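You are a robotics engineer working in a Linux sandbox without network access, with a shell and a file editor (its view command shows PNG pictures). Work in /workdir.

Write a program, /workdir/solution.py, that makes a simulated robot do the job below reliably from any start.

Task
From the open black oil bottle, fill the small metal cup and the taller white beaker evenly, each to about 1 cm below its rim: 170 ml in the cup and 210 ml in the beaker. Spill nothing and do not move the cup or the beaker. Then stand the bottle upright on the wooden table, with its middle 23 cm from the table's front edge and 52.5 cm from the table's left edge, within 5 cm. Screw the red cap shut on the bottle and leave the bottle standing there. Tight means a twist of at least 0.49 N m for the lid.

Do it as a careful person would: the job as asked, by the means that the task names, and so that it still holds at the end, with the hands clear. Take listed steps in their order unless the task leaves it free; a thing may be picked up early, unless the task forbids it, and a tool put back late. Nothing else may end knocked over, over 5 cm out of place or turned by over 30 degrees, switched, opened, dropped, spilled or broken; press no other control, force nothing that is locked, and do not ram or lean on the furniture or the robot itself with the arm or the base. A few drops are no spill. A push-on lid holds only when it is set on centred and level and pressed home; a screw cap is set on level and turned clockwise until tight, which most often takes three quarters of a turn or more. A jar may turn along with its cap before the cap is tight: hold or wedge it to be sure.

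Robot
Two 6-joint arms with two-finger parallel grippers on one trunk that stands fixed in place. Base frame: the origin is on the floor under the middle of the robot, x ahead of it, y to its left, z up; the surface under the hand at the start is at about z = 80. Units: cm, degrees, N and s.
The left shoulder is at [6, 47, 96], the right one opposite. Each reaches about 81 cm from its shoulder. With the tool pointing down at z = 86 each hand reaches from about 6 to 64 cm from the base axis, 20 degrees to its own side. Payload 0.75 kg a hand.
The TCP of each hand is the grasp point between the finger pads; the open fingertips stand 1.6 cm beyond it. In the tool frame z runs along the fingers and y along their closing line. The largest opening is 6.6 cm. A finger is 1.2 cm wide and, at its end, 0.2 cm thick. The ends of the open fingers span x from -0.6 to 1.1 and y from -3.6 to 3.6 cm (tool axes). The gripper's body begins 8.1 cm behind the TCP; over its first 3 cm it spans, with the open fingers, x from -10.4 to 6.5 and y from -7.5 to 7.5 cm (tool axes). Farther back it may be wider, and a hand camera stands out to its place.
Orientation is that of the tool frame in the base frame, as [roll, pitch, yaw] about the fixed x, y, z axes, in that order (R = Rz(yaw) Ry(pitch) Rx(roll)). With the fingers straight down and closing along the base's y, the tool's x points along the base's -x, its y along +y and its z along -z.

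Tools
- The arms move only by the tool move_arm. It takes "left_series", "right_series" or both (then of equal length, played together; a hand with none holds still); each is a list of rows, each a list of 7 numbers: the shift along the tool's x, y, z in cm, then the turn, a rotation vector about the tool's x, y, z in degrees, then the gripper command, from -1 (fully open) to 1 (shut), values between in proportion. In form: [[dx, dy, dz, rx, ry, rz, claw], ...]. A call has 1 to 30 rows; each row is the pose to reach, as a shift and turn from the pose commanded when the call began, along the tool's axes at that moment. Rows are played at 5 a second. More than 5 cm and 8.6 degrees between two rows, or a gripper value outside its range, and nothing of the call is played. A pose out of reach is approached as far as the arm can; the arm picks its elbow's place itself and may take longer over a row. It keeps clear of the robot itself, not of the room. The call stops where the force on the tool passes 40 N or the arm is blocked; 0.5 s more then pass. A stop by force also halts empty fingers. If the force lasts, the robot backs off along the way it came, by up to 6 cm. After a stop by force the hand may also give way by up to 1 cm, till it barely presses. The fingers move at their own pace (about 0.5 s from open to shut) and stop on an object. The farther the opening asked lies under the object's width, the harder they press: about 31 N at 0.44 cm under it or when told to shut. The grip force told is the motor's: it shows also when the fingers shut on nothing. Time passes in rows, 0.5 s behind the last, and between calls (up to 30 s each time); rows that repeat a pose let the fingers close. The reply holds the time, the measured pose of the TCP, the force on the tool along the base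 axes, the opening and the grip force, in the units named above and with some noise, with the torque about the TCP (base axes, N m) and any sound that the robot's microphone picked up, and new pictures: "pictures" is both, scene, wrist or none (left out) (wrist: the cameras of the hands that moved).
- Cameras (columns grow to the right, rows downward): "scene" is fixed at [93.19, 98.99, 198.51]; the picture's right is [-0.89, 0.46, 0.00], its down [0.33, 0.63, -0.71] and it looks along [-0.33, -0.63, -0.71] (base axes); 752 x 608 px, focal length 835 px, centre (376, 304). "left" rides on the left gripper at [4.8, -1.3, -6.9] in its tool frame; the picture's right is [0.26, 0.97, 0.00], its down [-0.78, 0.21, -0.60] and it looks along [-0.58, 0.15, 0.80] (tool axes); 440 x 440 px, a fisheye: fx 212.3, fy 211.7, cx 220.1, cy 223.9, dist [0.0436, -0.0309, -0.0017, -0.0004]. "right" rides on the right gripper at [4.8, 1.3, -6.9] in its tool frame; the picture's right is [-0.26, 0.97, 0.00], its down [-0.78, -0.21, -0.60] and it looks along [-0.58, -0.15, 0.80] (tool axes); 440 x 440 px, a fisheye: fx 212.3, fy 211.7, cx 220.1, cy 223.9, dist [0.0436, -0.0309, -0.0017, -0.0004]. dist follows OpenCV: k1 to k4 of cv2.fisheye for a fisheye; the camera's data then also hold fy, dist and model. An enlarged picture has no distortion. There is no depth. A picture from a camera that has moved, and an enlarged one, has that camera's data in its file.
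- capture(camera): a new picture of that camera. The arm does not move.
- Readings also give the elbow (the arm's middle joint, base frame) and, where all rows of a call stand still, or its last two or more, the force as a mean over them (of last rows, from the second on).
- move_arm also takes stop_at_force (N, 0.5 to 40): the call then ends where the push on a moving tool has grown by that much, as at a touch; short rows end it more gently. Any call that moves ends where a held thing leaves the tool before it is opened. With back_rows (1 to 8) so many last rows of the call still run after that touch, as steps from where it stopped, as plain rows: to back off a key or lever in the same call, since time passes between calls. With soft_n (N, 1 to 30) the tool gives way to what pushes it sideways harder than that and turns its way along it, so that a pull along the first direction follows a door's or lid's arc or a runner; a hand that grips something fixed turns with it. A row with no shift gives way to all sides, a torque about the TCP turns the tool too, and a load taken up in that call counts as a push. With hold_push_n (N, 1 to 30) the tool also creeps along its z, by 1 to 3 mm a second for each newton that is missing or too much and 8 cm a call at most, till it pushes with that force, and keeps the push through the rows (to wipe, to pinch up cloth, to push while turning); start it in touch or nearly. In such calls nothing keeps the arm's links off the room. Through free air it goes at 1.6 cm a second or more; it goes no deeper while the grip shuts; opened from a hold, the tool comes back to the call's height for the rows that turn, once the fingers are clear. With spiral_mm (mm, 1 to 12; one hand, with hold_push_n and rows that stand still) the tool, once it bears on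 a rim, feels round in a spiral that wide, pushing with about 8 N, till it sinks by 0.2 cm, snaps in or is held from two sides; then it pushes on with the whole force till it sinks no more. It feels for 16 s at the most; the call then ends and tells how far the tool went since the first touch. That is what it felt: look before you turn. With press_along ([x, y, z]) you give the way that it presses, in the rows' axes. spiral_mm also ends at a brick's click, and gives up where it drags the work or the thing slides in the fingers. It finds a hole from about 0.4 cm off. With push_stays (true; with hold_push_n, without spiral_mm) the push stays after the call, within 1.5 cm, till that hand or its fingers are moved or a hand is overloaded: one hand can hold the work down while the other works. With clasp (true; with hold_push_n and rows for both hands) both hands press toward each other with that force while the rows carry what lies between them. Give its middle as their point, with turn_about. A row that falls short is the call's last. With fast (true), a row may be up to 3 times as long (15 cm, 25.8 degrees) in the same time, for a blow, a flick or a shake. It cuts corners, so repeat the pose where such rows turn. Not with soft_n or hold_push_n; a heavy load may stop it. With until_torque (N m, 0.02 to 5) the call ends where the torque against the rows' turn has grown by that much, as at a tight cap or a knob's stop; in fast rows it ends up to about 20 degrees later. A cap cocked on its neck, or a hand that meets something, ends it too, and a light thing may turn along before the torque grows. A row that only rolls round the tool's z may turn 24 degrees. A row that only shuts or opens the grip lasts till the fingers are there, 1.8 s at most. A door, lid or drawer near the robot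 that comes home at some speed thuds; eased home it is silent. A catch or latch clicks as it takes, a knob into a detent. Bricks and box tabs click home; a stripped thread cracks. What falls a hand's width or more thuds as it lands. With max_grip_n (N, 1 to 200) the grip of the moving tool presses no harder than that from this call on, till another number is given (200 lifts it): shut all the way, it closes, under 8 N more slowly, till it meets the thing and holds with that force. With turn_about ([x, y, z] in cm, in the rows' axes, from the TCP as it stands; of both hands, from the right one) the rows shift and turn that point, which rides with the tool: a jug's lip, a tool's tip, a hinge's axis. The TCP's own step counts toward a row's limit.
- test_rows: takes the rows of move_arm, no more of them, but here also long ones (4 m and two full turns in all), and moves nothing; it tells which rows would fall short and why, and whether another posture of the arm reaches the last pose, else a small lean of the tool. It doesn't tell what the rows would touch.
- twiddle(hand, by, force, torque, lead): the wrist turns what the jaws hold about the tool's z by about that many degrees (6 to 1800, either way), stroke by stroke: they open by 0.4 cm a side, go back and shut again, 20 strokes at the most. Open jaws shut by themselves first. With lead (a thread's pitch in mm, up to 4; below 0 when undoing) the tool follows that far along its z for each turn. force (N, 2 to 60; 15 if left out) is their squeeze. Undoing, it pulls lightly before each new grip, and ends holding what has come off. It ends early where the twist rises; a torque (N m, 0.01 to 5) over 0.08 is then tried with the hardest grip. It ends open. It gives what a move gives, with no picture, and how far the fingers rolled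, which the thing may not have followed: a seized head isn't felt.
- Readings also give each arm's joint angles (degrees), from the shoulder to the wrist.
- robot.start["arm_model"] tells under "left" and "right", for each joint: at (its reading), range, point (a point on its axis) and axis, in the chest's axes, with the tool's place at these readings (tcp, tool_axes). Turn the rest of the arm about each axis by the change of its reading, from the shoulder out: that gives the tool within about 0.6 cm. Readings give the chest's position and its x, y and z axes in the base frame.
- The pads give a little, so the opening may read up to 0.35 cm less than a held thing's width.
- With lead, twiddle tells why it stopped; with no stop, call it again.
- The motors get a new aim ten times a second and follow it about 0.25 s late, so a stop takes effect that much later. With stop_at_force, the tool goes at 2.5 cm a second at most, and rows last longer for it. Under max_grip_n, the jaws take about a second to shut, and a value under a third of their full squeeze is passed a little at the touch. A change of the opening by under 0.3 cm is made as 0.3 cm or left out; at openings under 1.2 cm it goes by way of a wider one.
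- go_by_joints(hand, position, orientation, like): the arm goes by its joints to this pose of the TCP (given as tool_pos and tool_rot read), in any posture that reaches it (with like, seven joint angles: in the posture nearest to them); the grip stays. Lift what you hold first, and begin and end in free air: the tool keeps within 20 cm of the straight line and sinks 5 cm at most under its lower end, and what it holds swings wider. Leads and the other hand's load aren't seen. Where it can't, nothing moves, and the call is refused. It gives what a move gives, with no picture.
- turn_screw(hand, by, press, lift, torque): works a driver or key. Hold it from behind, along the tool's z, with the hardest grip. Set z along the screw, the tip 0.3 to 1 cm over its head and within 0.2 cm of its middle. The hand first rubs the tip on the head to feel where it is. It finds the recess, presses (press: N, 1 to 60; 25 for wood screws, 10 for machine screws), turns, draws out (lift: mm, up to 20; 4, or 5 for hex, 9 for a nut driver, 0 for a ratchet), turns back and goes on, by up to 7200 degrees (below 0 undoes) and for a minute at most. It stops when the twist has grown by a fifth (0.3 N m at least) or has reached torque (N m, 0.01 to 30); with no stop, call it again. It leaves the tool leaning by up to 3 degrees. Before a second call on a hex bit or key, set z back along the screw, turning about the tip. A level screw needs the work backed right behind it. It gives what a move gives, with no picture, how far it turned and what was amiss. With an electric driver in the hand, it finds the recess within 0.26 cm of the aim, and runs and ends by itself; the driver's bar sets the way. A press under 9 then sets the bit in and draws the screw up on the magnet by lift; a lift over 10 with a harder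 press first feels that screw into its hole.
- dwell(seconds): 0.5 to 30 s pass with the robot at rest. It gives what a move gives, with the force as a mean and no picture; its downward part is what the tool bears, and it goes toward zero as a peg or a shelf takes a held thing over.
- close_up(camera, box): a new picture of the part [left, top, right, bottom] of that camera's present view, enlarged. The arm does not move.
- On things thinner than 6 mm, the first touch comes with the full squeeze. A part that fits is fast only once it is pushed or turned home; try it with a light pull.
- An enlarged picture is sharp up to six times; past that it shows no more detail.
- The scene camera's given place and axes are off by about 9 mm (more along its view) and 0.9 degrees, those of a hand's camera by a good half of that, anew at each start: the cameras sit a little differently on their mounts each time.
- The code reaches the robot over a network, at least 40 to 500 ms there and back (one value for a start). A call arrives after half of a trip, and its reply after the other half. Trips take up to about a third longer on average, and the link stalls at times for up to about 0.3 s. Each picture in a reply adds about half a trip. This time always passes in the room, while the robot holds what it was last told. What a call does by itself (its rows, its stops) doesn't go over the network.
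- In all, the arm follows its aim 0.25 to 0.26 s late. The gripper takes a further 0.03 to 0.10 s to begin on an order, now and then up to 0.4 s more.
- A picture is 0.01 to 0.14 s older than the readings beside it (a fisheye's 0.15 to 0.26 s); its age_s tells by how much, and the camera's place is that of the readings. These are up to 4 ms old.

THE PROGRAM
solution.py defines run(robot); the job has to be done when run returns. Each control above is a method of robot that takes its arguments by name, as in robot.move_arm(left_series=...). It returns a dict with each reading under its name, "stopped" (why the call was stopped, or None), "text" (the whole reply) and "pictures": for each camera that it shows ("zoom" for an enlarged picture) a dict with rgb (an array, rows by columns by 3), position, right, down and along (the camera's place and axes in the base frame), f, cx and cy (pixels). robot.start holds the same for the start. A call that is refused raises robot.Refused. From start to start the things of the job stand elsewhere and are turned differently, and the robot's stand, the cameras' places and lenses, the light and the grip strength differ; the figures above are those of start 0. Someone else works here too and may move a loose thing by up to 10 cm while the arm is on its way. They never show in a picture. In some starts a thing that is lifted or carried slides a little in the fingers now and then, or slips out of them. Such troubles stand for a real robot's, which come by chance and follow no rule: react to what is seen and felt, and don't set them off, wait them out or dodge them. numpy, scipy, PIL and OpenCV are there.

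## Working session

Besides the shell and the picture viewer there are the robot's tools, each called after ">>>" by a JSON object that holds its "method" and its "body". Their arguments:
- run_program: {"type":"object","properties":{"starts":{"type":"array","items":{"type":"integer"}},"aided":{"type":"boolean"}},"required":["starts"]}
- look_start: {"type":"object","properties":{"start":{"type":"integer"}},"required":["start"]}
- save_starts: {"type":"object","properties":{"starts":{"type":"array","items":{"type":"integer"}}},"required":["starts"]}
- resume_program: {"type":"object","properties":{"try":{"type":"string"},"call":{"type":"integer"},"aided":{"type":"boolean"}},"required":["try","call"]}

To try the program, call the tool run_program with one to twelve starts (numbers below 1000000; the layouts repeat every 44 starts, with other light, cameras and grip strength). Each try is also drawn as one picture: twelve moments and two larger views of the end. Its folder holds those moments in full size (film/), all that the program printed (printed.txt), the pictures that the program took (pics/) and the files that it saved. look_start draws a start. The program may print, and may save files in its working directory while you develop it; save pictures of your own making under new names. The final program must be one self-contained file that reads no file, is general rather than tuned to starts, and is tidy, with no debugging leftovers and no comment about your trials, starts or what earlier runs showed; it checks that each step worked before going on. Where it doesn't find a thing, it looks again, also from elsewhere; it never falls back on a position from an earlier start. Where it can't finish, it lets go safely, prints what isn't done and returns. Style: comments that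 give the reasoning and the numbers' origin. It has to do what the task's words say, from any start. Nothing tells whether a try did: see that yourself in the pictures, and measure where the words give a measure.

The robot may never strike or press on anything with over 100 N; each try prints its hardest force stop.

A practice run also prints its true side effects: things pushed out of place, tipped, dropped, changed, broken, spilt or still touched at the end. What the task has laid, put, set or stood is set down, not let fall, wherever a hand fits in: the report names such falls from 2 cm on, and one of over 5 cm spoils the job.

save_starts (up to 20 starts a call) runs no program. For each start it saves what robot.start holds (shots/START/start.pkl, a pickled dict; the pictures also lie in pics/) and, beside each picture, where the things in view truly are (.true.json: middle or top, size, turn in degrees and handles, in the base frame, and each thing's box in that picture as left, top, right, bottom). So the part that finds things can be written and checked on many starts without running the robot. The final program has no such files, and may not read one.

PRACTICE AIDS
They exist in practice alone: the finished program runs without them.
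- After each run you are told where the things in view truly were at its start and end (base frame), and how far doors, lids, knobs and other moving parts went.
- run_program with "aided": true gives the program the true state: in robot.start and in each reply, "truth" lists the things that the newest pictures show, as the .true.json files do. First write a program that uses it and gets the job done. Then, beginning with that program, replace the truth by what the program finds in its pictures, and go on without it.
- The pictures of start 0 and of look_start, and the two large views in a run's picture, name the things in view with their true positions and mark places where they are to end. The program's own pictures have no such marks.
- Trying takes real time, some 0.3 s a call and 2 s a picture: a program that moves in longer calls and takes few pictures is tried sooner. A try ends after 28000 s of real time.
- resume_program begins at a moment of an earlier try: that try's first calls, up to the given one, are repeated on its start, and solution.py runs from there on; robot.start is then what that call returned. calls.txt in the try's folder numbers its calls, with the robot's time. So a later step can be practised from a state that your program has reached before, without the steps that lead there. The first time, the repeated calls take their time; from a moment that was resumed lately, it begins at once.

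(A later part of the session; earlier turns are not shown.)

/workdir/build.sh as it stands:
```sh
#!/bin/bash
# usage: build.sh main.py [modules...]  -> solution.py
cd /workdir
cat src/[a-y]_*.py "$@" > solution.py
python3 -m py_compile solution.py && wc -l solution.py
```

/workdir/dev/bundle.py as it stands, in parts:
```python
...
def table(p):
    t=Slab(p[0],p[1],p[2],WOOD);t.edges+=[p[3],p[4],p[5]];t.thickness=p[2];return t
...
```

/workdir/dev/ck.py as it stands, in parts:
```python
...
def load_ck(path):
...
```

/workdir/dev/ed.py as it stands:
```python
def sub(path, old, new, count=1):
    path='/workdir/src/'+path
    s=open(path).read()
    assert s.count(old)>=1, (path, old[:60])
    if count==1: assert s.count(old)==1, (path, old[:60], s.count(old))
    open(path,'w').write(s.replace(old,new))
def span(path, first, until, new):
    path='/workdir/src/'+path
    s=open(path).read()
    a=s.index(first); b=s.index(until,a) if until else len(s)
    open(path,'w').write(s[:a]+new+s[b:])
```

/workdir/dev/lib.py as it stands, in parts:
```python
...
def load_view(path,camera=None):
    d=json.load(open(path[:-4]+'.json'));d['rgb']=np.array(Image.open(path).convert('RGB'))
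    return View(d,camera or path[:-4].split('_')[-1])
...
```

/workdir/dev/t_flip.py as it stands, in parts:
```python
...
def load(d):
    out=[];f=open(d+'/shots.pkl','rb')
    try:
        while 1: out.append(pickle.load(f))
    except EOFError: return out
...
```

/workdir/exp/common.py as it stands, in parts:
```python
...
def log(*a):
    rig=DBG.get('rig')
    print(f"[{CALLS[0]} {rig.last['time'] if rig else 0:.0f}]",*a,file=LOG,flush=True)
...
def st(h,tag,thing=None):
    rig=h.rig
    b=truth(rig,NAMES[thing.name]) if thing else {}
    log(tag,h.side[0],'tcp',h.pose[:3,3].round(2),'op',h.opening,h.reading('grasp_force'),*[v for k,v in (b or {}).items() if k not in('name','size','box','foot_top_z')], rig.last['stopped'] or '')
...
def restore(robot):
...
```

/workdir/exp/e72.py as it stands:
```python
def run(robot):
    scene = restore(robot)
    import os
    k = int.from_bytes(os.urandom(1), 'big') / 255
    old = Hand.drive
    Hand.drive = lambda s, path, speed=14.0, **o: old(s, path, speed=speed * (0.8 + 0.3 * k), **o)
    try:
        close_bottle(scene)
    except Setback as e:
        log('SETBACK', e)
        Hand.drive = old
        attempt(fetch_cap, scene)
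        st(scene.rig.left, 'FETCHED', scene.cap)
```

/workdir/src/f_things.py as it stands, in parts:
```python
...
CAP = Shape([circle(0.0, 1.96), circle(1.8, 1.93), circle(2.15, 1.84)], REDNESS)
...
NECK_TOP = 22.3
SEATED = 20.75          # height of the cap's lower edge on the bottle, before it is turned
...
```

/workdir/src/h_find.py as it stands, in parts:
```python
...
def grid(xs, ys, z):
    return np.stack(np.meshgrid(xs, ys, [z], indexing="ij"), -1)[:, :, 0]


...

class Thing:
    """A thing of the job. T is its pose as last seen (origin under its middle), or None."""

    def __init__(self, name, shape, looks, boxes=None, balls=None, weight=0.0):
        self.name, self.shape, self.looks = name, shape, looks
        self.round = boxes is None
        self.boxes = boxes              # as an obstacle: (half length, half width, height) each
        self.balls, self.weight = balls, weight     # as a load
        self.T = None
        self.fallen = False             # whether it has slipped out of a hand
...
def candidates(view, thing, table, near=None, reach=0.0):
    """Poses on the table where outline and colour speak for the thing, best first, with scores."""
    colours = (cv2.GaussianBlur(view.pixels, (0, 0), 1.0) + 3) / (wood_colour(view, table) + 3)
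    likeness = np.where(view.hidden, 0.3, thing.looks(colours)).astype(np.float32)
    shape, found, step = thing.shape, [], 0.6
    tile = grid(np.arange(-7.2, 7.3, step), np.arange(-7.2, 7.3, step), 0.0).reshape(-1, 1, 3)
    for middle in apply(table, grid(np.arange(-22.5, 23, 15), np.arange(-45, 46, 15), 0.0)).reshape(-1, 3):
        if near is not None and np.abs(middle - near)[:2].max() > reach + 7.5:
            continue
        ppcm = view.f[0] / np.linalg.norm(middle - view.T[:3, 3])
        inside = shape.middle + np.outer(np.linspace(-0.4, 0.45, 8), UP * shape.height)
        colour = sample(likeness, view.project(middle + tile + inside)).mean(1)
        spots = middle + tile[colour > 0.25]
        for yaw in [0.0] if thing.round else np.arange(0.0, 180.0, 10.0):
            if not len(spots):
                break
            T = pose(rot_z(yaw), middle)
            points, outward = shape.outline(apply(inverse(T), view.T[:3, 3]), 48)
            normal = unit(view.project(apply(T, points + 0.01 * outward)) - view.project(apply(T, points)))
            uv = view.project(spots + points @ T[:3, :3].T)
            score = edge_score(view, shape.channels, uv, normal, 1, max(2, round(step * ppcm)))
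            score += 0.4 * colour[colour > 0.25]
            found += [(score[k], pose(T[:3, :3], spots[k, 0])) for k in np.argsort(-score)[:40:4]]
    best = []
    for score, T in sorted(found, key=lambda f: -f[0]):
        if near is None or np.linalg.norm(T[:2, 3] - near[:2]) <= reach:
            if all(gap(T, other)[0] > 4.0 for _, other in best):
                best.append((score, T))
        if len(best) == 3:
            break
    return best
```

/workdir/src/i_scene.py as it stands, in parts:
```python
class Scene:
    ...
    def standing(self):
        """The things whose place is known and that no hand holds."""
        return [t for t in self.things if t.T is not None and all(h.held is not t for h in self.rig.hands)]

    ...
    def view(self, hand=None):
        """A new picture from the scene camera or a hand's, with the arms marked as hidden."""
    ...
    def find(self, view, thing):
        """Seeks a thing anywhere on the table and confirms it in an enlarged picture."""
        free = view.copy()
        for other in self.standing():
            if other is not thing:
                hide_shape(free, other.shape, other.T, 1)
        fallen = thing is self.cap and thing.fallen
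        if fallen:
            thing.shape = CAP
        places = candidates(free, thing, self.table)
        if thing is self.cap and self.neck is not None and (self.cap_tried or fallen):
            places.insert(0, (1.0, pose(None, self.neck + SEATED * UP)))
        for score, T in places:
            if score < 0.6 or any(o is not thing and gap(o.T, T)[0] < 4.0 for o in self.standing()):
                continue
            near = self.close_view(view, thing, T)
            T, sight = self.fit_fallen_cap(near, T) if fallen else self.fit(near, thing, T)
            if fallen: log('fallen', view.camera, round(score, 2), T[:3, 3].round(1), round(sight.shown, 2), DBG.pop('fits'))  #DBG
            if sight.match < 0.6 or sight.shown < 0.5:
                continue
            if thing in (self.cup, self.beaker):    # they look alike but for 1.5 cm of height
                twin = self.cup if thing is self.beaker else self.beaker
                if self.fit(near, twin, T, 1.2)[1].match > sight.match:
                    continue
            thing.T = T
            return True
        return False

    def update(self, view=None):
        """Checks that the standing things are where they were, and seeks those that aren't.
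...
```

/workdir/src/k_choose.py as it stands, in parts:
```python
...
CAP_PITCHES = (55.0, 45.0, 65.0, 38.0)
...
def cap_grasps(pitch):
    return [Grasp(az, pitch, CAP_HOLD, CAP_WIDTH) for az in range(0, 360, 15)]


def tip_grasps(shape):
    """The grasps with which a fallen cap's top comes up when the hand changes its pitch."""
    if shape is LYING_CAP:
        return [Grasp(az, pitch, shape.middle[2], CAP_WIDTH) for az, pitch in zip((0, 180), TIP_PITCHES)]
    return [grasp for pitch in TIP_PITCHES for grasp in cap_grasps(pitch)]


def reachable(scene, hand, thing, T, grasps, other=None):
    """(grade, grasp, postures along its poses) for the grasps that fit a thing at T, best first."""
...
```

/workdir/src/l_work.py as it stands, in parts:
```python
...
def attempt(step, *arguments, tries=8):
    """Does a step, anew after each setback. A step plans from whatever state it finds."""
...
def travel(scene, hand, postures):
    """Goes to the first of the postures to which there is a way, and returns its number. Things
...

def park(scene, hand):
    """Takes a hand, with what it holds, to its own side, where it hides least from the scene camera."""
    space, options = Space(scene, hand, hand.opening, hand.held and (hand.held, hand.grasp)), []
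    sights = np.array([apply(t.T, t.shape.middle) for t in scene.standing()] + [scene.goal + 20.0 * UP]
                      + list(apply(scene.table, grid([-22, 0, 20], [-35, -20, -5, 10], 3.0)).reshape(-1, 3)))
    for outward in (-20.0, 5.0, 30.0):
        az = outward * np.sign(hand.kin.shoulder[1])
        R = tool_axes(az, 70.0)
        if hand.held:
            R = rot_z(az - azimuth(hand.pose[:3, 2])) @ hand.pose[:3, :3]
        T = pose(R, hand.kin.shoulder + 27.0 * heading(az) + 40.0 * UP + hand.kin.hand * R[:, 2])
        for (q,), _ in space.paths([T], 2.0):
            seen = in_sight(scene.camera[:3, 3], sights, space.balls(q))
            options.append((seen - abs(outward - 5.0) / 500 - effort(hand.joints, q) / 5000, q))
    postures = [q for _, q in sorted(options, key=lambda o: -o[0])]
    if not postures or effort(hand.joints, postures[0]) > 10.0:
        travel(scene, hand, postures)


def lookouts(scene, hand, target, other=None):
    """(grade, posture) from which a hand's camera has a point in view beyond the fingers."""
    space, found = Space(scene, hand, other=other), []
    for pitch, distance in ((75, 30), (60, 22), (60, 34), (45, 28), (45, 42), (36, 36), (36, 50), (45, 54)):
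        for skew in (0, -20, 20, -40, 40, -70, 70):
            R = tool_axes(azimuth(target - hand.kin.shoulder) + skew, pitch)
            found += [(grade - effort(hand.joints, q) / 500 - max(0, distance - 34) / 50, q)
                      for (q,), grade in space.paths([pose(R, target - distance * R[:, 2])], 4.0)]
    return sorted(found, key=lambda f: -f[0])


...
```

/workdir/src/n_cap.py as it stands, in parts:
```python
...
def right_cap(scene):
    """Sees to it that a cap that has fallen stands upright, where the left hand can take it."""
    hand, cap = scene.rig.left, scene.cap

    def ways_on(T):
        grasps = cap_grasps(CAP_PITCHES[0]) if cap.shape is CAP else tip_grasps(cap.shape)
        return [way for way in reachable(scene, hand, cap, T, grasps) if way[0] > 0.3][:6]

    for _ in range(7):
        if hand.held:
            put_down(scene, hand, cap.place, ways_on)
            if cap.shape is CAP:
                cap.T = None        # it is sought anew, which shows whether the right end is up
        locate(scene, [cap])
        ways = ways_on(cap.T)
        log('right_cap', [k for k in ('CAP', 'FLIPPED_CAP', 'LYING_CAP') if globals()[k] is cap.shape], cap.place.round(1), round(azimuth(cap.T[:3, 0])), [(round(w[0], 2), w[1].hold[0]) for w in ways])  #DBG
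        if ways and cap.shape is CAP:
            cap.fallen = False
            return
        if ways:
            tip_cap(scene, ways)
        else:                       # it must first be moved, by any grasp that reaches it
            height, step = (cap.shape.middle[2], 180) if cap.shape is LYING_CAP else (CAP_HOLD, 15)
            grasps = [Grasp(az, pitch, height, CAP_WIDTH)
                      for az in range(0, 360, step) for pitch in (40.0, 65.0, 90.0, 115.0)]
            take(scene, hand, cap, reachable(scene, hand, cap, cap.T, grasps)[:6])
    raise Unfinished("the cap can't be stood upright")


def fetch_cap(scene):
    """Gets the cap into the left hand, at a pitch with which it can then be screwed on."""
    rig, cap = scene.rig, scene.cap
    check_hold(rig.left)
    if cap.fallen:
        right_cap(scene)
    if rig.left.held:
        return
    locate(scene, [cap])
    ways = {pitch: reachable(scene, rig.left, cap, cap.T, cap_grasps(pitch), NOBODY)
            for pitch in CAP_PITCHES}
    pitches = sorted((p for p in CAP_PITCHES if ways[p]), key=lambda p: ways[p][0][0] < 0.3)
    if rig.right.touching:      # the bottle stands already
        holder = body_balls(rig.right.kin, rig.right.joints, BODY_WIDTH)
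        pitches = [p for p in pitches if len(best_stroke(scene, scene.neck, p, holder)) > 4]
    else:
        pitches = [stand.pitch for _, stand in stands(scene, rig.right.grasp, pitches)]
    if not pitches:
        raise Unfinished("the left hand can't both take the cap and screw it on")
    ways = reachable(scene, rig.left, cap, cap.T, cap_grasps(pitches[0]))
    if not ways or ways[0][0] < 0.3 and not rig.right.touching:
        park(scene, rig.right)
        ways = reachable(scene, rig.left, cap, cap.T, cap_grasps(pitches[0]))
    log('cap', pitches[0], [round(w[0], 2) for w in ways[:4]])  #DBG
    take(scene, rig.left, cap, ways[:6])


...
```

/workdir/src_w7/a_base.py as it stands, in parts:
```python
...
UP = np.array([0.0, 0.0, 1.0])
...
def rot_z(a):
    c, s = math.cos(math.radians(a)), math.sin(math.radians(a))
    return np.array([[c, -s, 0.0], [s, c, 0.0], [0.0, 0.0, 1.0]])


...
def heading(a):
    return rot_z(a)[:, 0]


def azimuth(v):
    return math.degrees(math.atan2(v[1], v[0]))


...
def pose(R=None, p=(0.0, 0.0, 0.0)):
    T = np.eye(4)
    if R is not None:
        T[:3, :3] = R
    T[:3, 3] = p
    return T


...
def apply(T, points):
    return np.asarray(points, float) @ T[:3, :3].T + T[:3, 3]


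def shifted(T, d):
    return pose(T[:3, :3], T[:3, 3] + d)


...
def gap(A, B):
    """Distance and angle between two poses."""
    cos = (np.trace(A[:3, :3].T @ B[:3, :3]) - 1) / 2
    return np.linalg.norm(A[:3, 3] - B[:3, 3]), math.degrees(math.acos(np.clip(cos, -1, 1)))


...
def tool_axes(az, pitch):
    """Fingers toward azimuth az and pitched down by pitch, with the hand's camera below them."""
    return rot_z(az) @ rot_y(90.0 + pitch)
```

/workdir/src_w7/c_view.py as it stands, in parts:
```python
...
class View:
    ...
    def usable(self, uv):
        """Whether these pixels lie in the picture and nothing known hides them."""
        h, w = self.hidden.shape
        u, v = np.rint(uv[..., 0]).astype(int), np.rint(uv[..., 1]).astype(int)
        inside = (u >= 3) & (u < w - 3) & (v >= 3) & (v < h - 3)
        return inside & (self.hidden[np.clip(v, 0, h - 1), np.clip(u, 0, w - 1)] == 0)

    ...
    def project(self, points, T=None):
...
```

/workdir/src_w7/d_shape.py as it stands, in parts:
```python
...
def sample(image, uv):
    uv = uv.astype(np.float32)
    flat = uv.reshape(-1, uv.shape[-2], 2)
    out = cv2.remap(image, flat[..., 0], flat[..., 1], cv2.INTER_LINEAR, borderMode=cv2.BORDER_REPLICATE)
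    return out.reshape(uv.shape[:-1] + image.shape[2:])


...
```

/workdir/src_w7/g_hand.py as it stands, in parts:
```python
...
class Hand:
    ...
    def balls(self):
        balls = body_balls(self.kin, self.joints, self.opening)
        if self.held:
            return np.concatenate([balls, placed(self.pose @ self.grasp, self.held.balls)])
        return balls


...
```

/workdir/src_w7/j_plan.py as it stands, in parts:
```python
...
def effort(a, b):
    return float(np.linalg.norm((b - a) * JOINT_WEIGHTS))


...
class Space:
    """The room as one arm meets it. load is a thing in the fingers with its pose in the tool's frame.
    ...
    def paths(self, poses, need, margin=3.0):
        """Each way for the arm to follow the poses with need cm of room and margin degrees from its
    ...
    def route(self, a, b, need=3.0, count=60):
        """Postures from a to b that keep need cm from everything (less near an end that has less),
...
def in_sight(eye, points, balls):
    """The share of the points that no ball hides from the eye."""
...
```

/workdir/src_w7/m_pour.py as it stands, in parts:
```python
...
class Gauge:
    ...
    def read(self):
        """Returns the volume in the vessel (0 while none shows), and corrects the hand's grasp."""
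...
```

```bash
cd /workdir && for d in runs/04[4-7]_start551; do echo == $d; grep -h "TEXT\|SETB\|fallen\|right_cap\|FETCH\|down\|UNF" $d/log.txt | cut -c1-210; done
```

```text
== runs/044_start551
[248 308]    TEXT move_arm stopped in row 6 (left hand): the held thing left the tool; the commanded pose is now the measured one ['heard: thud']
[251 311] SETBACK the cap slipped out of the fingers
[253 311] fallen scene 1.0 [ 41.4   8.7 100.8] 0.57 [(0.31, 0.32), (0.71, 0.2), (0.26, 0.25), (0.5, 0.28), (0.5, 0.28), (0.34, 0.29), (0.72, 0.19)]
[253 311] right_cap ['LYING_CAP'] [ 41.4   8.7 100.8] -11 []
[253 311] SETBACK fetch_cap the left arm finds no way
[254 311] right_cap ['LYING_CAP'] [ 41.4   8.7 100.8] -11 []
[254 311] SETBACK fetch_cap the left arm finds no way
[255 311] right_cap ['LYING_CAP'] [ 41.4   8.7 100.8] -11 []
[255 311] SETBACK fetch_cap the left arm finds no way
[256 311] right_cap ['LYING_CAP'] [ 41.4   8.7 100.8] -11 []
[256 311] SETBACK fetch_cap the left arm finds no way
[257 311] right_cap ['LYING_CAP'] [ 41.4   8.7 100.8] -11 []
[257 311] SETBACK fetch_cap the left arm finds no way
[258 311] right_cap ['LYING_CAP'] [ 41.4   8.7 100.8] -11 []
[258 311] SETBACK fetch_cap the left arm finds no way
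[259 311] right_cap ['LYING_CAP'] [ 41.4   8.7 100.8] -11 []
[259 311] SETBACK fetch_cap the left arm finds no way
[260 311] right_cap ['LYING_CAP'] [ 41.4   8.7 100.8] -11 []
[260 311] SETBACK fetch_cap the left arm finds no way
== runs/045_start551
[248 309]    TEXT move_arm stopped in row 11 (left hand): the held thing left the tool; the commanded pose is now the measured one ['heard: thud']
[251 312] SETBACK the cap slipped out of the fingers
[253 312] fallen scene 1.0 [ 41.9   9.  100.8] 0.53 [(0.56, 0.32), (0.71, 0.2), (0.52, 0.3), (0.55, 0.28), (0.57, 0.28), (0.35, 0.29), (0.79, 0.19)]
[253 312] right_cap ['LYING_CAP'] [ 41.9   9.  100.8] 164 []
[253 312] SETBACK fetch_cap the left arm finds no way
[254 312] right_cap ['LYING_CAP'] [ 41.9   9.  100.8] 164 []
[254 312] SETBACK fetch_cap the left arm finds no way
[255 312] right_cap ['LYING_CAP'] [ 41.9   9.  100.8] 164 []
[255 312] SETBACK fetch_cap the left arm finds no way
[256 312] right_cap ['LYING_CAP'] [ 41.9   9.  100.8] 164 []
[256 312] SETBACK fetch_cap the left arm finds no way
[257 312] right_cap ['LYING_CAP'] [ 41.9   9.  100.8] 164 []
[257 312] SETBACK fetch_cap the left arm finds no way
[258 312] right_cap ['LYING_CAP'] [ 41.9   9.  100.8] 164 []
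[258 312] SETBACK fetch_cap the left arm finds no way
[259 312] right_cap ['LYING_CAP'] [ 41.9   9.  100.8] 164 []
[259 312] SETBACK fetch_cap the left arm finds no way
[260 312] right_cap ['LYING_CAP'] [ 41.9   9.  100.8] 164 []
[260 312] SETBACK fetch_cap the left arm finds no way
== runs/046_start551
== runs/047_start551
[295 414]    TEXT move_arm stopped in row 9 (left hand): the held thing left the tool; the commanded pose is now the measured one []
```

```bash
cd /workdir && tail -8 runs/047_start551/log.txt | cut -c1-330; grep -n "candidates(" src/*.py; python3 - <<'EOF'
import pickle,glob,numpy as np
P=np.array([pickle.load(open(f,'rb'))['pictures']['scene']['position'] for f in sorted(glob.glob('shots/*/start.pkl'))])
print(len(P)); print(P[np.argsort(P[:,0])].round().astype(int).tolist())
EOF
```

```text
[257 322] close [-0.04  0.02  0.05] l tcp [ 41.12   7.82 106.72] op 3.79 27.9 [42.4, 7.6, 104.0] 175.0 0 True 
[264 334] sunk 2.13 [ 0.12 -0.12] l tcp [ 41.28   7.67 104.55] op 3.79 27.6 [42.5, 7.5, 101.9] 174.0 1 True 
[264 334] sunk at last 2.13 l tcp [ 41.28   7.67 104.55] op 3.79 27.6 [42.5, 7.5, 101.9] 174.0 1 True 
[270 350] 15:-0.01(-0.16/0.04/3.79) 30:-0.18(0.05/-0.13/3.79) 45:-0.02(-0.1/0.02/3.79) 60:0.00(-0.03/0.11/3.79) 75:0.00(-0.14/-0.04/3.79) 90:0.10(-0.14/0.17/3.79) l tcp [ 41.81   7.84 104.45] op 3.79 27.5 [42.6, 7.5, 101.8] 85.0 1 True 
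[279 373] 105:-0.08(0.02/-0.01/3.85) 120:0.01(-0.07/0.06/3.85) 135:-0.15(0.09/-0.13/3.85) 150:-0.08(-0.04/-0.13/3.85) 165:-0.06(-0.02/-0.08/3.85) 180:0.03(-0.02/0.08/3.85) l tcp [ 41.72   7.85 103.97] op 3.85 29.3 [42.5, 7.5, 101.7] -5.0 1 True 
[288 397] 195:0.04(-0.08/0.03/3.81) 210:-0.15(0.16/-0.11/3.81) 225:0.17(-0.13/0.23/3.81) 240:-0.03(0.01/-0.01/3.81) 255:0.20(-0.18/0.24/3.81) 270:0.64(-0.53/0.79/3.82) l tcp [ 41.95   7.85 103.95] op 3.82 29.4 [42.7, 7.5, 101.6] -91.0 0 True 
[295 414]    TEXT move_arm stopped in row 9 (left hand): the held thing left the tool; the commanded pose is now the measured one []
[296 415] 285:0.65(-0.53/0.81/3.82) 300:0.55(-0.5/0.63/3.81) 315:0.08(-0.08/0.12/0.0) l tcp [ 41.47   7.86 104.56] op 0.0 22.5 [44.0, 6.7, 101.6] -92.0 1 True 
src/h_find.py:116:def candidates(view, thing, table, near=None, reach=0.0):
src/i_scene.py:145:        places = candidates(free, thing, self.table)
50
[[-7, 81, 170], [-2, 65, 195], [13, -56, 192], [26, -84, 162], [27, 80, 168], [28, 91, 166], [28, -63, 185], [29, -73, 218], [33, -106, 189], [44, 78, 178], [46, -71, 176], [46, 74, 186], [46, 84, 177], [50, 80, 185], [51, -66, 180], [56, -87, 168], [65, -70, 172], [66, -58, 185], [67, 75, 183], [67, 90, 171], [68, -81, 172], [74, -63, 185], [74, 83, 172], [75, 105, 161], [75, 90, 168], [75, -76, 165], [75, -67, 177], [76, 82, 176], [76, -45, 194], [76, 104, 202], [77, -57, 185], [79, -52, 184], [79, -86, 156], [79, -41, 192], [81, 94, 208], [82, 94, 157], [82, 85, 177], [83, -56, 188], [84, 73, 217], [84, 95, 168], [85, 75, 180], [86, 84, 168], [87, 91, 169], [87, -94, 180], [87, 93, 203], [90, 79, 179], [93, 99, 199], [96, 98, 198], [96, 78, 160], [102, 131, 221]]
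```

```bash
cd /workdir && python3 - <<'EOF'
exec(open('dev/ed.py').read())
sub('h_find.py','def candidates(view, thing, table, near=None, reach=0.0):','def candidates(view, thing, table):')
sub('h_find.py','''        if near is not None and np.abs(middle - near)[:2].max() > reach + 7.5:
            continue
''','')
sub('h_find.py','''        if near is None or np.linalg.norm(T[:2, 3] - near[:2]) <= reach:
            if all(gap(T, other)[0] > 4.0 for _, other in best):
                best.append((score, T))
''','''        if all(gap(T, other)[0] > 4.0 for _, other in best):
            best.append((score, T))
''')
sub('h_find.py','''class Thing:
''','''def shows_cap(view, T):
    """Whether the cap's colour shows at a pose: its wall has a fifth as much green as red, wood 0.7."""
    uv = view.project(apply(T, 0.75 * CAP.points + 0.25 * CAP.middle))
    colours = sample(view.pixels, uv)[view.usable(uv)] + 3
    return len(colours) > 20 and np.mean(colours[:, 1] < 0.45 * colours[:, 0]) > 0.2


class Thing:
''')
sub('i_scene.py','''            places.insert(0, (1.0, pose(None, self.neck + SEATED * UP)))
''','''            if shows_cap(view, seated := pose(None, self.neck + SEATED * UP)):
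                places.insert(0, (1.0, seated))
''')
span('l_work.py','def park(scene, hand):','def lookouts','''def park(scene, hand, rather=None):
    """Takes a hand, with what it holds, to its own side, where it hides least from the scene camera;
    or, if that hides little more, to the point where it would rather be."""
    space, options = Space(scene, hand, hand.opening, hand.held and (hand.held, hand.grasp)), []
    spots = apply(scene.table, grid([-22, 0, 20], [-35, -20, -5, 10], 3.0)).reshape(-1, 3)
    sights = np.array([*spots, scene.goal + 20.0 * UP, *(apply(t.T, t.shape.middle) for t in scene.standing())])
    for outward in (-20.0, 5.0, 30.0):
        az = outward * np.sign(hand.kin.shoulder[1])
        R = rot_z(az - azimuth(hand.pose[:3, 2])) @ hand.pose[:3, :3] if hand.held else tool_axes(az, 70.0)
        high = hand.kin.shoulder + 27.0 * heading(az) + 40.0 * UP + hand.kin.hand * R[:, 2]
        for place, bonus in [(high, 0.0)] + ([] if rather is None else [(rather, 0.1)]):
            for (q,), _ in space.paths([pose(R, place)], 2.0):
                seen = in_sight(scene.camera[:3, 3], sights, space.balls(q))
                options.append((seen + bonus - abs(outward - 5.0) / 500 - effort(hand.joints, q) / 5000, q))
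    postures = [q for _, q in sorted(options, key=lambda o: -o[0])]
    if not postures or effort(hand.joints, postures[0]) > 10.0:
        travel(scene, hand, postures)


''')
sub('n_cap.py','''    fetch_cap(scene)
    park(scene, rig.left)
''','''    fetch_cap(scene)
    # The cap waits low and well inside the table's edges, where a slip would do least harm.
    park(scene, rig.left, apply(scene.table, [-10.0, 28.0, 7.5]))
''')
EOF
cat > dev/t_red.py <<'EOF'
exec(open('/workdir/dev/ck.py').read())
import os
res=[]
for d in sorted(glob.glob('runs/03[79]_start*')+glob.glob('runs/040_start*')):
    ck=glob.glob(d+'/ck_stood_*.txt')
    if not ck: continue
    rig,sc=load_ck(ck[0]); n=int(ck[0].split('_')[-1][:-4])
    pics=sorted(glob.glob(d+'/pics/*_scene.png'))
    out=[]
    for p in (pics[-1],):
        v=load_view(p); v.T=sc.camera
        T=pose(None,sc.neck+SEATED*UP)
        uv = v.project(apply(T, 0.75 * CAP.points + 0.25 * CAP.middle)); c=sample(v.pixels, uv)+3
        out.append(round(np.mean(c[:,1]<0.45*c[:,0]),2))
        uv = v.project(apply(shifted(T,[0,0,-8]), 0.75 * CAP.points + 0.25 * CAP.middle)); c=sample(v.pixels, uv)+3
        out.append(round(np.mean(c[:,1]<0.45*c[:,0]),2))
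        uv = v.project(apply(sc.table,grid(np.arange(-25,25.),np.arange(15,40.),0)).reshape(-1,3)); c=sample(v.pixels, uv)+3
        out.append(np.percentile(c[:,1]/c[:,0],[1,50]).round(2))
    print(d[5:],*out)
EOF
python3 dev/t_red.py
```

```text
037_start533 0.11 0.0 [0.74 0.78]
037_start534 0.96 0.0 [0.29 0.73]
037_start536 0.88 0.0 [0.42 0.79]
037_start538 0.23 0.0 [0.71 0.75]
037_start539 0.99 0.0 [0.68 0.72]
037_start542 0.39 0.0 [0.71 0.75]
037_start543 0.32 0.0 [0.73 0.77]
037_start545 0.2 0.0 [0.74 0.78]
037_start546 0.68 0.0 [0.73 0.77]
037_start547 0.59 0.0 [0.71 0.75]
039_start537 0.66 0.0 [0.57 0.76]
039_start544 0.57 0.0 [0.28 0.74]
039_start549 0.31 0.0 [0.75 0.79]
039_start550 0.93 0.0 [0.29 0.77]
039_start551 0.31 0.0 [0.7  0.73]
039_start552 0.99 0.0 [0.75 0.8 ]
039_start554 0.99 0.0 [0.68 0.73]
039_start557 0.31 0.0 [0.74 0.77]
039_start559 0.66 0.0 [0.45 0.76]
039_start561 0.34 0.0 [0.71 0.75]
039_start562 0.98 0.0 [0.27 0.73]
039_start563 0.94 0.0 [0.33 0.78]
040_start537 0.7 0.0 [0.47 0.76]
040_start538 0.32 0.0 [0.71 0.75]
040_start544 0.38 0.0 [0.24 0.75]
040_start545 0.32 0.0 [0.74 0.78]
040_start547 0.69 0.0 [0.71 0.75]
040_start551 0.03 0.0 [0.69 0.73]
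040_start561 0.47 0.0 [0.7  0.75]
```

```bash
cd /workdir && python3 - <<'EOF'
exec(open('dev/ed.py').read())
span('h_find.py','def shows_cap','class Thing:','''def red_area(view, point):
    """How many square cm show the cap's red within 3 cm of a point. The cap has a fifth as much
    green as red, except where it glares, and the wood 0.7."""
    square = grid(np.arange(-3.0, 3.0, 0.1), np.arange(-3.0, 3.0, 0.1), 0.0) @ view.T[:3, :3].T
    uv = view.project(point + square)
    colours = sample(view.pixels, uv) + 3
    return 0.01 * (view.usable(uv) & (colours[..., 1] < 0.5 * colours[..., 0])).sum()


''')
sub('i_scene.py','''            if shows_cap(view, seated := pose(None, self.neck + SEATED * UP)):
                places.insert(0, (1.0, seated))
''','''            if red_area(view, self.neck + NECK_TOP * UP) > 1.5:
                places.insert(0, (1.0, pose(None, self.neck + SEATED * UP)))
''')
s=open('dev/t_red.py').read()
s=s[:s.index("        T=pose(None,sc.neck")]+"        out.append(red_area(v,sc.neck+NECK_TOP*UP).round(1))\n    print(d[5:],*out,end='; ')\n"
open('dev/t_red.py','w').write(s)
EOF
python3 dev/t_red.py; ./build.sh exp/common.py runs/040_start551/ck_stood_247.txt exp/e72.py
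```

```text
037_start533 6.1; 037_start534 14.6; 037_start536 13.9; 037_start538 10.4; 037_start539 14.7; 037_start542 9.0; 037_start543 6.9; 037_start545 7.5; 037_start546 9.3; 037_start547 12.4; 039_start537 13.0; 039_start544 10.1; 039_start549 8.2; 039_start550 14.0; 039_start551 8.7; 039_start552 13.6; 039_start554 14.1; 039_start557 7.7; 039_start559 12.6; 039_start561 9.3; 039_start562 14.6; 039_start563 14.0; 040_start537 13.1; 040_start538 11.1; 040_start544 11.4; 040_start545 7.3; 040_start547 12.2; 040_start551 0.8; 040_start561 9.2; 2651 solution.py
```

>>> {"method": "resume_program", "body": {"try": "044_start551", "call": 247, "aided": true}}

```text
start 551: the program ran to its end; ended at 419 s after 54 calls; force stops 0; side effects: oil bottle is still touched; picture: runs/048_start551/film.png
truly, at the start (base frame, cm): motor oil bottle middle [33.0, -5.4, 91.1], turned -175.0 degrees; oil cup middle [48.1, -3.3, 83.8], turned 98.0 degrees; coolant beaker middle [53.8, -18.7, 84.5], turned -96.0 degrees; long wooden table top [50.0, 7.5, 80.0], turned 90.0 degrees; lid middle [29.0, 8.7, 81.1], turned 90.0 degrees
truly, at the end (base frame, cm): motor oil bottle middle [42.8, 7.5, 91.2], turned -98.0 degrees; oil cup middle [48.1, -3.3, 83.8], turned 98.0 degrees; coolant beaker middle [53.8, -18.7, 84.5], turned -96.0 degrees; long wooden table top [50.0, 7.5, 80.0], turned 90.0 degrees; lid middle [42.6, 7.6, 101.6], turned -91.0 degrees
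```

```bash
cd /workdir && sed -i 's/NECK_TOP \* UP) > 1.5:/NECK_TOP * UP) > 2.5:/' src/i_scene.py && cat > exp/e73.py <<'EOF'
def run(robot):
    import os
    scene = restore(robot)
    hand, cap = scene.rig.left, scene.cap
    rng = np.random.default_rng(int.from_bytes(os.urandom(3), 'big'))
    for k in range(6):
        try:
            space = Space(scene, hand, hand.opening, (cap, hand.grasp))
            while True:
                T = pose(tool_axes(rng.uniform(0, 360), rng.uniform(110, 160)), [rng.uniform(27, 55), scene.table[1, 3] + rng.uniform(5, 42), rng.uniform(88, 105)])
                qs = [p[0] for p, g in space.paths([T], 3.0)]
                if qs and space.route(hand.joints, qs[0]): break
            travel(scene, hand, qs)
            log('DROP', hand.pose[:3, 3].round())
            scene.rig.last.update(robot.move_arm(left_series=[[0.0] * 6 + [-1.0]] * 4 + [[0.0] * 6 + [1.0]] * 9)); scene.view(); st(hand, 'FELL', cap)
        except Setback as e:
            log('SETBACK', e)
        try:
            attempt(fetch_cap, scene)
        except Unfinished as e:
            log('UNFIN', e); return
        st(hand, 'FETCHED', cap)
    attempt(close_bottle, scene)
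EOF
./build.sh exp/common.py runs/040_start551/ck_stood_247.txt exp/e73.py
```

```text
2661 solution.py
```

>>> {"method": "resume_program", "body": {"try": "040_start551", "call": 247, "aided": true}}

```text
start 551: the program ran to its end; ended at 585 s after 179 calls; force stops 0; side effects: oil bottle is still touched; oil bottle/cap is still touched; picture: runs/049_start551/film.png
truly, at the start (base frame, cm): motor oil bottle middle [33.0, -5.4, 91.1], turned -175.0 degrees; oil cup middle [48.1, -3.3, 83.8], turned 98.0 degrees; coolant beaker middle [53.8, -18.7, 84.5], turned -96.0 degrees; long wooden table top [50.0, 7.5, 80.0], turned 90.0 degrees; lid middle [29.0, 8.7, 81.1], turned 90.0 degrees
truly, at the end (base frame, cm): motor oil bottle middle [42.7, 7.5, 91.2], turned -97.0 degrees; oil cup middle [48.1, -3.3, 83.8], turned 98.0 degrees; coolant beaker middle [53.8, -18.7, 84.5], turned -96.0 degrees; long wooden table top [50.0, 7.5, 80.0], turned 90.0 degrees; lid middle [39.5, 23.5, 84.1], turned -49.0 degrees
```

```bash
cd /workdir && grep -h "TEXT\|SETB\|fallen\|right_cap\|FETCH\|UNF\|DROP\|FELL\|TRUTH" runs/049_start551/log.txt | sed 's/l tcp.*op//' | cut -c1-170
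```

```text
[250 316] DROP [ 38.  31. 102.]
[251 320] FELL  0.0 19.8 [49.1, 17.8, 81.1] 101.0 180 True 
[253 323] SETBACK fetch_cap the cap slipped out of the fingers
[255 323] fallen scene 1.13 [48.2 17.6 80. ] 1.0 [(0.91, 0.79), (0.41, 0.31), (0.36, 0.28), (0.75, 0.32), (0.72, 0.32), (0.69, 0.31), (0.4, 0.25)]
[255 323] right_cap ['FLIPPED_CAP'] [48.2 17.6 80. ] 180 [(0.88, 130.0), (0.86, 40.0), (0.85, 130.0), (0.8, 130.0), (0.8, 40.0), (0.79, 130.0)]
[286 380] right_cap ['LYING_CAP'] [38.1 24.1 80. ] 40 []
[311 417] right_cap ['LYING_CAP'] [38.1 24.1 80. ] 40 []
[338 458] right_cap ['LYING_CAP'] [38.1 24.1 80. ] 40 []
[363 496] right_cap ['LYING_CAP'] [38.1 24.1 80. ] 40 []
[388 533] right_cap ['LYING_CAP'] [38.1 24.1 80. ] 40 []
[410 565]    TRUTH moved lid [39.2, 24.1, 82.0] [39.7, 23.5, 82.0] -49.0 90 [array([42.,  6., 94.]), array([39., 25., 83.])]
[414 571] right_cap ['LYING_CAP'] [38.1 24.1 80. ] 40 []
[425 585] UNFIN the cap can't be stood upright
```

```bash
cd /workdir && python3 - <<'EOF'
exec(open('dev/ed.py').read())
sub('n_cap.py','''    def ways_on(T):
        grasps = cap_grasps(CAP_PITCHES[0]) if cap.shape is CAP else tip_grasps(cap.shape)
        return [way for way in reachable(scene, hand, cap, T, grasps) if way[0] > 0.3][:6]
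''','''    def ways_on(T, grade=0.5):
        grasps = cap_grasps(CAP_PITCHES[0]) if cap.shape is CAP else tip_grasps(cap.shape)
        return [way for way in reachable(scene, hand, cap, T, grasps) if way[0] > grade][:6]
''')
sub('n_cap.py','''        ways = ways_on(cap.T)
''','''        ways = ways_on(cap.T, 0.1)
''')
EOF
./build.sh exp/common.py runs/040_start551/ck_stood_247.txt exp/e73.py
```

```text
2661 solution.py
```

>>> {"method": "resume_program", "body": {"try": "040_start551", "call": 247, "aided": true}}

```text
start 551: the program ran to its end; ended at 346 s after 25 calls; force stops 0; side effects: oil bottle is still touched; oil bottle/cap is still touched; picture: runs/050_start551/film.png
truly, at the start (base frame, cm): motor oil bottle middle [33.0, -5.4, 91.1], turned -175.0 degrees; oil cup middle [48.1, -3.3, 83.8], turned 98.0 degrees; coolant beaker middle [53.8, -18.7, 84.5], turned -96.0 degrees; long wooden table top [50.0, 7.5, 80.0], turned 90.0 degrees; lid middle [29.0, 8.7, 81.1], turned 90.0 degrees
truly, at the end (base frame, cm): motor oil bottle middle [42.7, 7.5, 91.2], turned -97.0 degrees; oil cup middle [48.1, -3.3, 83.8], turned 98.0 degrees; coolant beaker middle [53.8, -18.7, 84.5], turned -96.0 degrees; long wooden table top [50.0, 7.5, 80.0], turned 90.0 degrees; lid middle [19.2, 12.0, 81.8], turned -48.0 degrees
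```

```bash
cd /workdir && grep -h "TEXT\|SETB\|fallen\|right_cap\|FETCH\|UNF\|DROP\|FELL\|TRUTH" runs/050_start551/log.txt | sed 's/l tcp.*op//' | cut -c1-150
```

```text
[250 314] DROP [27. 19. 94.]
[251 318] FELL  0.0 20.5 [19.2, 12.0, 81.8] -50.0 107 True 
[253 320] SETBACK fetch_cap the cap slipped out of the fingers
[260 335] fallen scene 0.61 [18.6 12.1 80. ] 0.58 [(0.68, 0.3), (0.53, 0.34), (0.71, 0.44), (0.72, 0.46), (0.41, 0.27), (0.46, 0.28), (0.69, 0.36)]
[265 344] right_cap ['LYING_CAP'] [18.6 12.1 80. ] -127 []
[265 344] SETBACK fetch_cap the left arm finds no way
[266 344] right_cap ['LYING_CAP'] [18.6 12.1 80. ] -127 []
[266 344] SETBACK fetch_cap the left arm finds no way
[267 344] right_cap ['LYING_CAP'] [18.6 12.1 80. ] -127 []
[267 344] SETBACK fetch_cap the left arm finds no way
[268 344] right_cap ['LYING_CAP'] [18.6 12.1 80. ] -127 []
[268 344] SETBACK fetch_cap the left arm finds no way
[269 344] right_cap ['LYING_CAP'] [18.6 12.1 80. ] -127 []
[269 344] SETBACK fetch_cap the left arm finds no way
[270 344] right_cap ['LYING_CAP'] [18.6 12.1 80. ] -127 []
[270 344] SETBACK fetch_cap the left arm finds no way
[271 344] right_cap ['LYING_CAP'] [18.6 12.1 80. ] -127 []
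[271 344] SETBACK fetch_cap the left arm finds no way
[271 344] UNFIN the left arm finds no way
```

```bash
cd /workdir && sed -i 's/rng.uniform(27, 55), scene.table\[1, 3\] + rng.uniform(5, 42), rng.uniform(88, 105)/rng.uniform(36, 55), scene.table[1, 3] + rng.uniform(8, 38), rng.uniform(86, 94)/' exp/e73.py && ./build.sh exp/common.py runs/040_start551/ck_stood_247.txt exp/e73.py
```

```text
2661 solution.py
```

>>> {"method": "resume_program", "body": {"try": "040_start551", "call": 247, "aided": true}}

```text
start 551: the program ran to its end; ended at 1091 s after 429 calls; force stops 0; side effects: oil bottle is still touched; picture: runs/051_start551/film.png
truly, at the start (base frame, cm): motor oil bottle middle [33.0, -5.4, 91.1], turned -175.0 degrees; oil cup middle [48.1, -3.3, 83.8], turned 98.0 degrees; coolant beaker middle [53.8, -18.7, 84.5], turned -96.0 degrees; long wooden table top [50.0, 7.5, 80.0], turned 90.0 degrees; lid middle [29.0, 8.7, 81.1], turned 90.0 degrees
truly, at the end (base frame, cm): motor oil bottle middle [42.6, 7.6, 91.3], turned -99.0 degrees; oil cup middle [48.1, -3.3, 83.8], turned 98.0 degrees; coolant beaker middle [53.8, -18.7, 84.5], turned -96.0 degrees; long wooden table top [50.0, 7.5, 80.0], turned 90.0 degrees; lid middle [42.5, 8.0, 101.7], turned 51.0 degrees
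```

```bash
cd /workdir && grep -h "TEXT\|SETB\|fallen\|right_cap\|FETCH\|UNF\|DROP\|FELL\|TRUTH" runs/051_start551/log.txt | sed 's/l tcp.*op//' | cut -c1-130
```

```text
[251 319] DROP [39. 34. 88.]
[252 323] FELL  0.0 20.2 [36.9, 34.9, 81.1] 141.0 180 True 
[254 326] SETBACK fetch_cap the cap slipped out of the fingers
[256 326] fallen scene 0.61 [36.  34.8 80. ] 0.43 [(1.0, 0.42), (0.49, 0.25), (0.79, 0.33), (0.81, 0.36), (0.61, 0.38), (0.54, 0.2
[260 339] fallen scene 1.14 [35.9 34.8 80. ] 1.0 [(0.89, 0.77), (0.37, 0.26), (0.73, 0.25), (0.7, 0.25), (0.67, 0.25), (0.43, 0.28
[260 339] right_cap ['FLIPPED_CAP'] [35.9 34.8 80. ] 180 [(0.93, 130.0), (0.93, 130.0), (0.93, 130.0), (0.93, 130.0), (0.92, 130.0
[288 393] right_cap ['LYING_CAP'] [35.9 34.8 80. ] 60 [(0.88, 130.0), (0.84, 40.0), (0.81, 40.0), (0.79, 130.0)]
[317 448] fallen scene 1.17 [36.  34.8 80. ] 1.0 [(1.0, 0.73), (0.49, 0.25), (0.71, 0.23), (0.72, 0.23), (0.59, 0.2), (0.48, 0.23)
[317 448] right_cap ['CAP'] [36.  34.8 80. ] 0 [(0.98, 55.0), (0.97, 55.0), (0.97, 55.0), (0.96, 55.0), (0.95, 55.0), (0.95, 55.0)
[328 463] FETCHED  3.82 29.0 [36.7, 34.8, 83.0] 151.0 1 True 
[330 468] DROP [39. 40. 91.]
[331 472] FELL  0.0 22.9 [42.7, 48.4, 81.1] 177.0 180 True 
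[333 474] SETBACK fetch_cap the cap slipped out of the fingers
[335 474] fallen scene 1.18 [41.8 48.3 80. ] 0.96 [(0.86, 0.78), (0.59, 0.35), (0.57, 0.35), (0.54, 0.2), (0.54, 0.25), (0.43, 0.2
[335 474] right_cap ['FLIPPED_CAP'] [41.8 48.3 80. ] 180 [(0.95, 130.0), (0.95, 130.0), (0.95, 130.0), (0.95, 130.0), (0.94, 130.0
[363 526] right_cap ['LYING_CAP'] [41.8 48.3 80. ] 100 [(0.89, 130.0), (0.84, 40.0), (0.8, 130.0), (0.65, 40.0)]
[393 583] fallen scene 1.24 [41.7 48.4 80. ] 1.0 [(1.0, 0.79), (0.51, 0.27), (0.59, 0.17), (0.59, 0.18), (0.54, 0.26), (0.49, 0.17
[393 583] right_cap ['CAP'] [41.7 48.4 80. ] 0 [(0.98, 55.0), (0.98, 55.0), (0.97, 55.0), (0.96, 55.0), (0.95, 55.0), (0.93, 55.0)
[404 598] FETCHED  3.84 28.6 [42.4, 48.3, 83.1] -142.0 0 True 
[407 606] DROP [38. 19. 91.]
[408 610] FELL  0.0 22.6 [38.6, 13.9, 81.1] -171.0 0 True 
[410 612] SETBACK fetch_cap the cap slipped out of the fingers
[415 621] fallen scene 0.74 [37.7 13.9 80. ] 1.0 [(1.0, 0.79), (0.62, 0.29), (0.86, 0.31), (0.86, 0.31), (0.86, 0.31), (0.62, 0.26
[415 621] right_cap ['CAP'] [37.7 13.9 80. ] 0 []
[448 675] fallen scene 0.78 [38.6 18.5 80. ] 1.0 [(1.0, 0.79), (0.58, 0.25), (0.87, 0.37), (0.88, 0.37), (0.88, 0.37), (0.59, 0.25
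[448 675] right_cap ['CAP'] [38.6 18.5 80. ] 0 [(0.47, 55.0), (0.41, 55.0), (0.4, 55.0), (0.4, 55.0), (0.39, 55.0), (0.37, 55.0)]
[460 692] FETCHED  3.85 28.6 [39.5, 18.5, 83.0] -151.0 0 True 
[465 704] DROP [42. 45. 91.]
[466 708] FELL  0.0 22.7 [42.4, 43.0, 82.0] -18.0 90 True 
[468 711] SETBACK fetch_cap the cap slipped out of the fingers
[473 718] fallen scene 1.14 [41.6 43.1 80. ] 1.0 [(0.38, 0.2), (0.5, 0.27), (0.5, 0.26), (0.94, 0.61), (0.93, 0.61), (0.92, 0.61),
[473 718] right_cap ['LYING_CAP'] [41.6 43.1 80. ] -109 [(0.93, 130.0), (0.9, 40.0), (0.81, 130.0), (0.51, 40.0)]
[502 772] fallen scene 1.22 [41.6 43.  80. ] 1.0 [(1.0, 0.78), (0.46, 0.23), (0.65, 0.2), (0.62, 0.2), (0.6, 0.26), (0.53, 0.25), 
[502 772] right_cap ['CAP'] [41.6 43.  80. ] 0 [(0.98, 55.0), (0.98, 55.0), (0.97, 55.0), (0.97, 55.0), (0.95, 55.0), (0.93, 55.0)
[513 785] FETCHED  3.79 29.0 [42.5, 43.0, 83.1] 126.0 0 True 
[517 801] DROP [53. 32. 90.]
[518 805] FELL  0.0 22.6 [50.9, 38.6, 81.1] 65.0 180 True 
[520 807] SETBACK fetch_cap the cap slipped out of the fingers
[522 807] fallen scene 0.86 [50.  38.5 80. ] 0.4 [(1.0, 0.46), (0.53, 0.22), (0.42, 0.25), (0.38, 0.28), (0.45, 0.25), (0.48, 0.27
[526 817] fallen scene 1.15 [50.  38.5 80. ] 1.0 [(0.99, 0.8), (0.57, 0.35), (0.56, 0.35), (0.61, 0.2), (0.56, 0.19), (0.55, 0.32)
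[526 817] right_cap ['FLIPPED_CAP'] [50.  38.5 80. ] 180 [(0.92, 130.0), (0.92, 130.0), (0.92, 130.0), (0.91, 130.0), (0.91, 130.0
[554 872] right_cap ['LYING_CAP'] [50.  38.5 80. ] 100 [(0.89, 130.0), (0.55, 40.0)]
[584 927] fallen scene 1.23 [50.2 38.2 80. ] 1.0 [(1.0, 0.76), (0.51, 0.22), (0.46, 0.27), (0.61, 0.19), (0.57, 0.18), (0.51, 0.25
[584 927] right_cap ['CAP'] [50.2 38.2 80. ] 0 [(0.98, 55.0), (0.97, 55.0), (0.97, 55.0), (0.95, 55.0), (0.93, 55.0), (0.92, 55.0)
[595 941] FETCHED  3.84 29.0 [50.9, 38.4, 83.0] -42.0 0 True 
[597 948] DROP [45. 27. 89.]
[598 952] FELL  0.0 22.8 [51.2, 34.1, 81.1] -80.0 0 True 
[600 954] SETBACK fetch_cap the cap slipped out of the fingers
[604 961] fallen scene 1.17 [50.3 34.1 80. ] 1.0 [(1.0, 0.78), (0.54, 0.24), (0.48, 0.21), (0.7, 0.21), (0.67, 0.21), (0.45, 0.24)
[604 961] right_cap ['CAP'] [50.3 34.1 80. ] 0 [(0.92, 55.0), (0.92, 55.0), (0.91, 55.0), (0.91, 55.0), (0.9, 55.0), (0.9, 55.0)]
[618 981] FETCHED  3.84 29.1 [51.1, 34.2, 83.0] -80.0 0 True 
```

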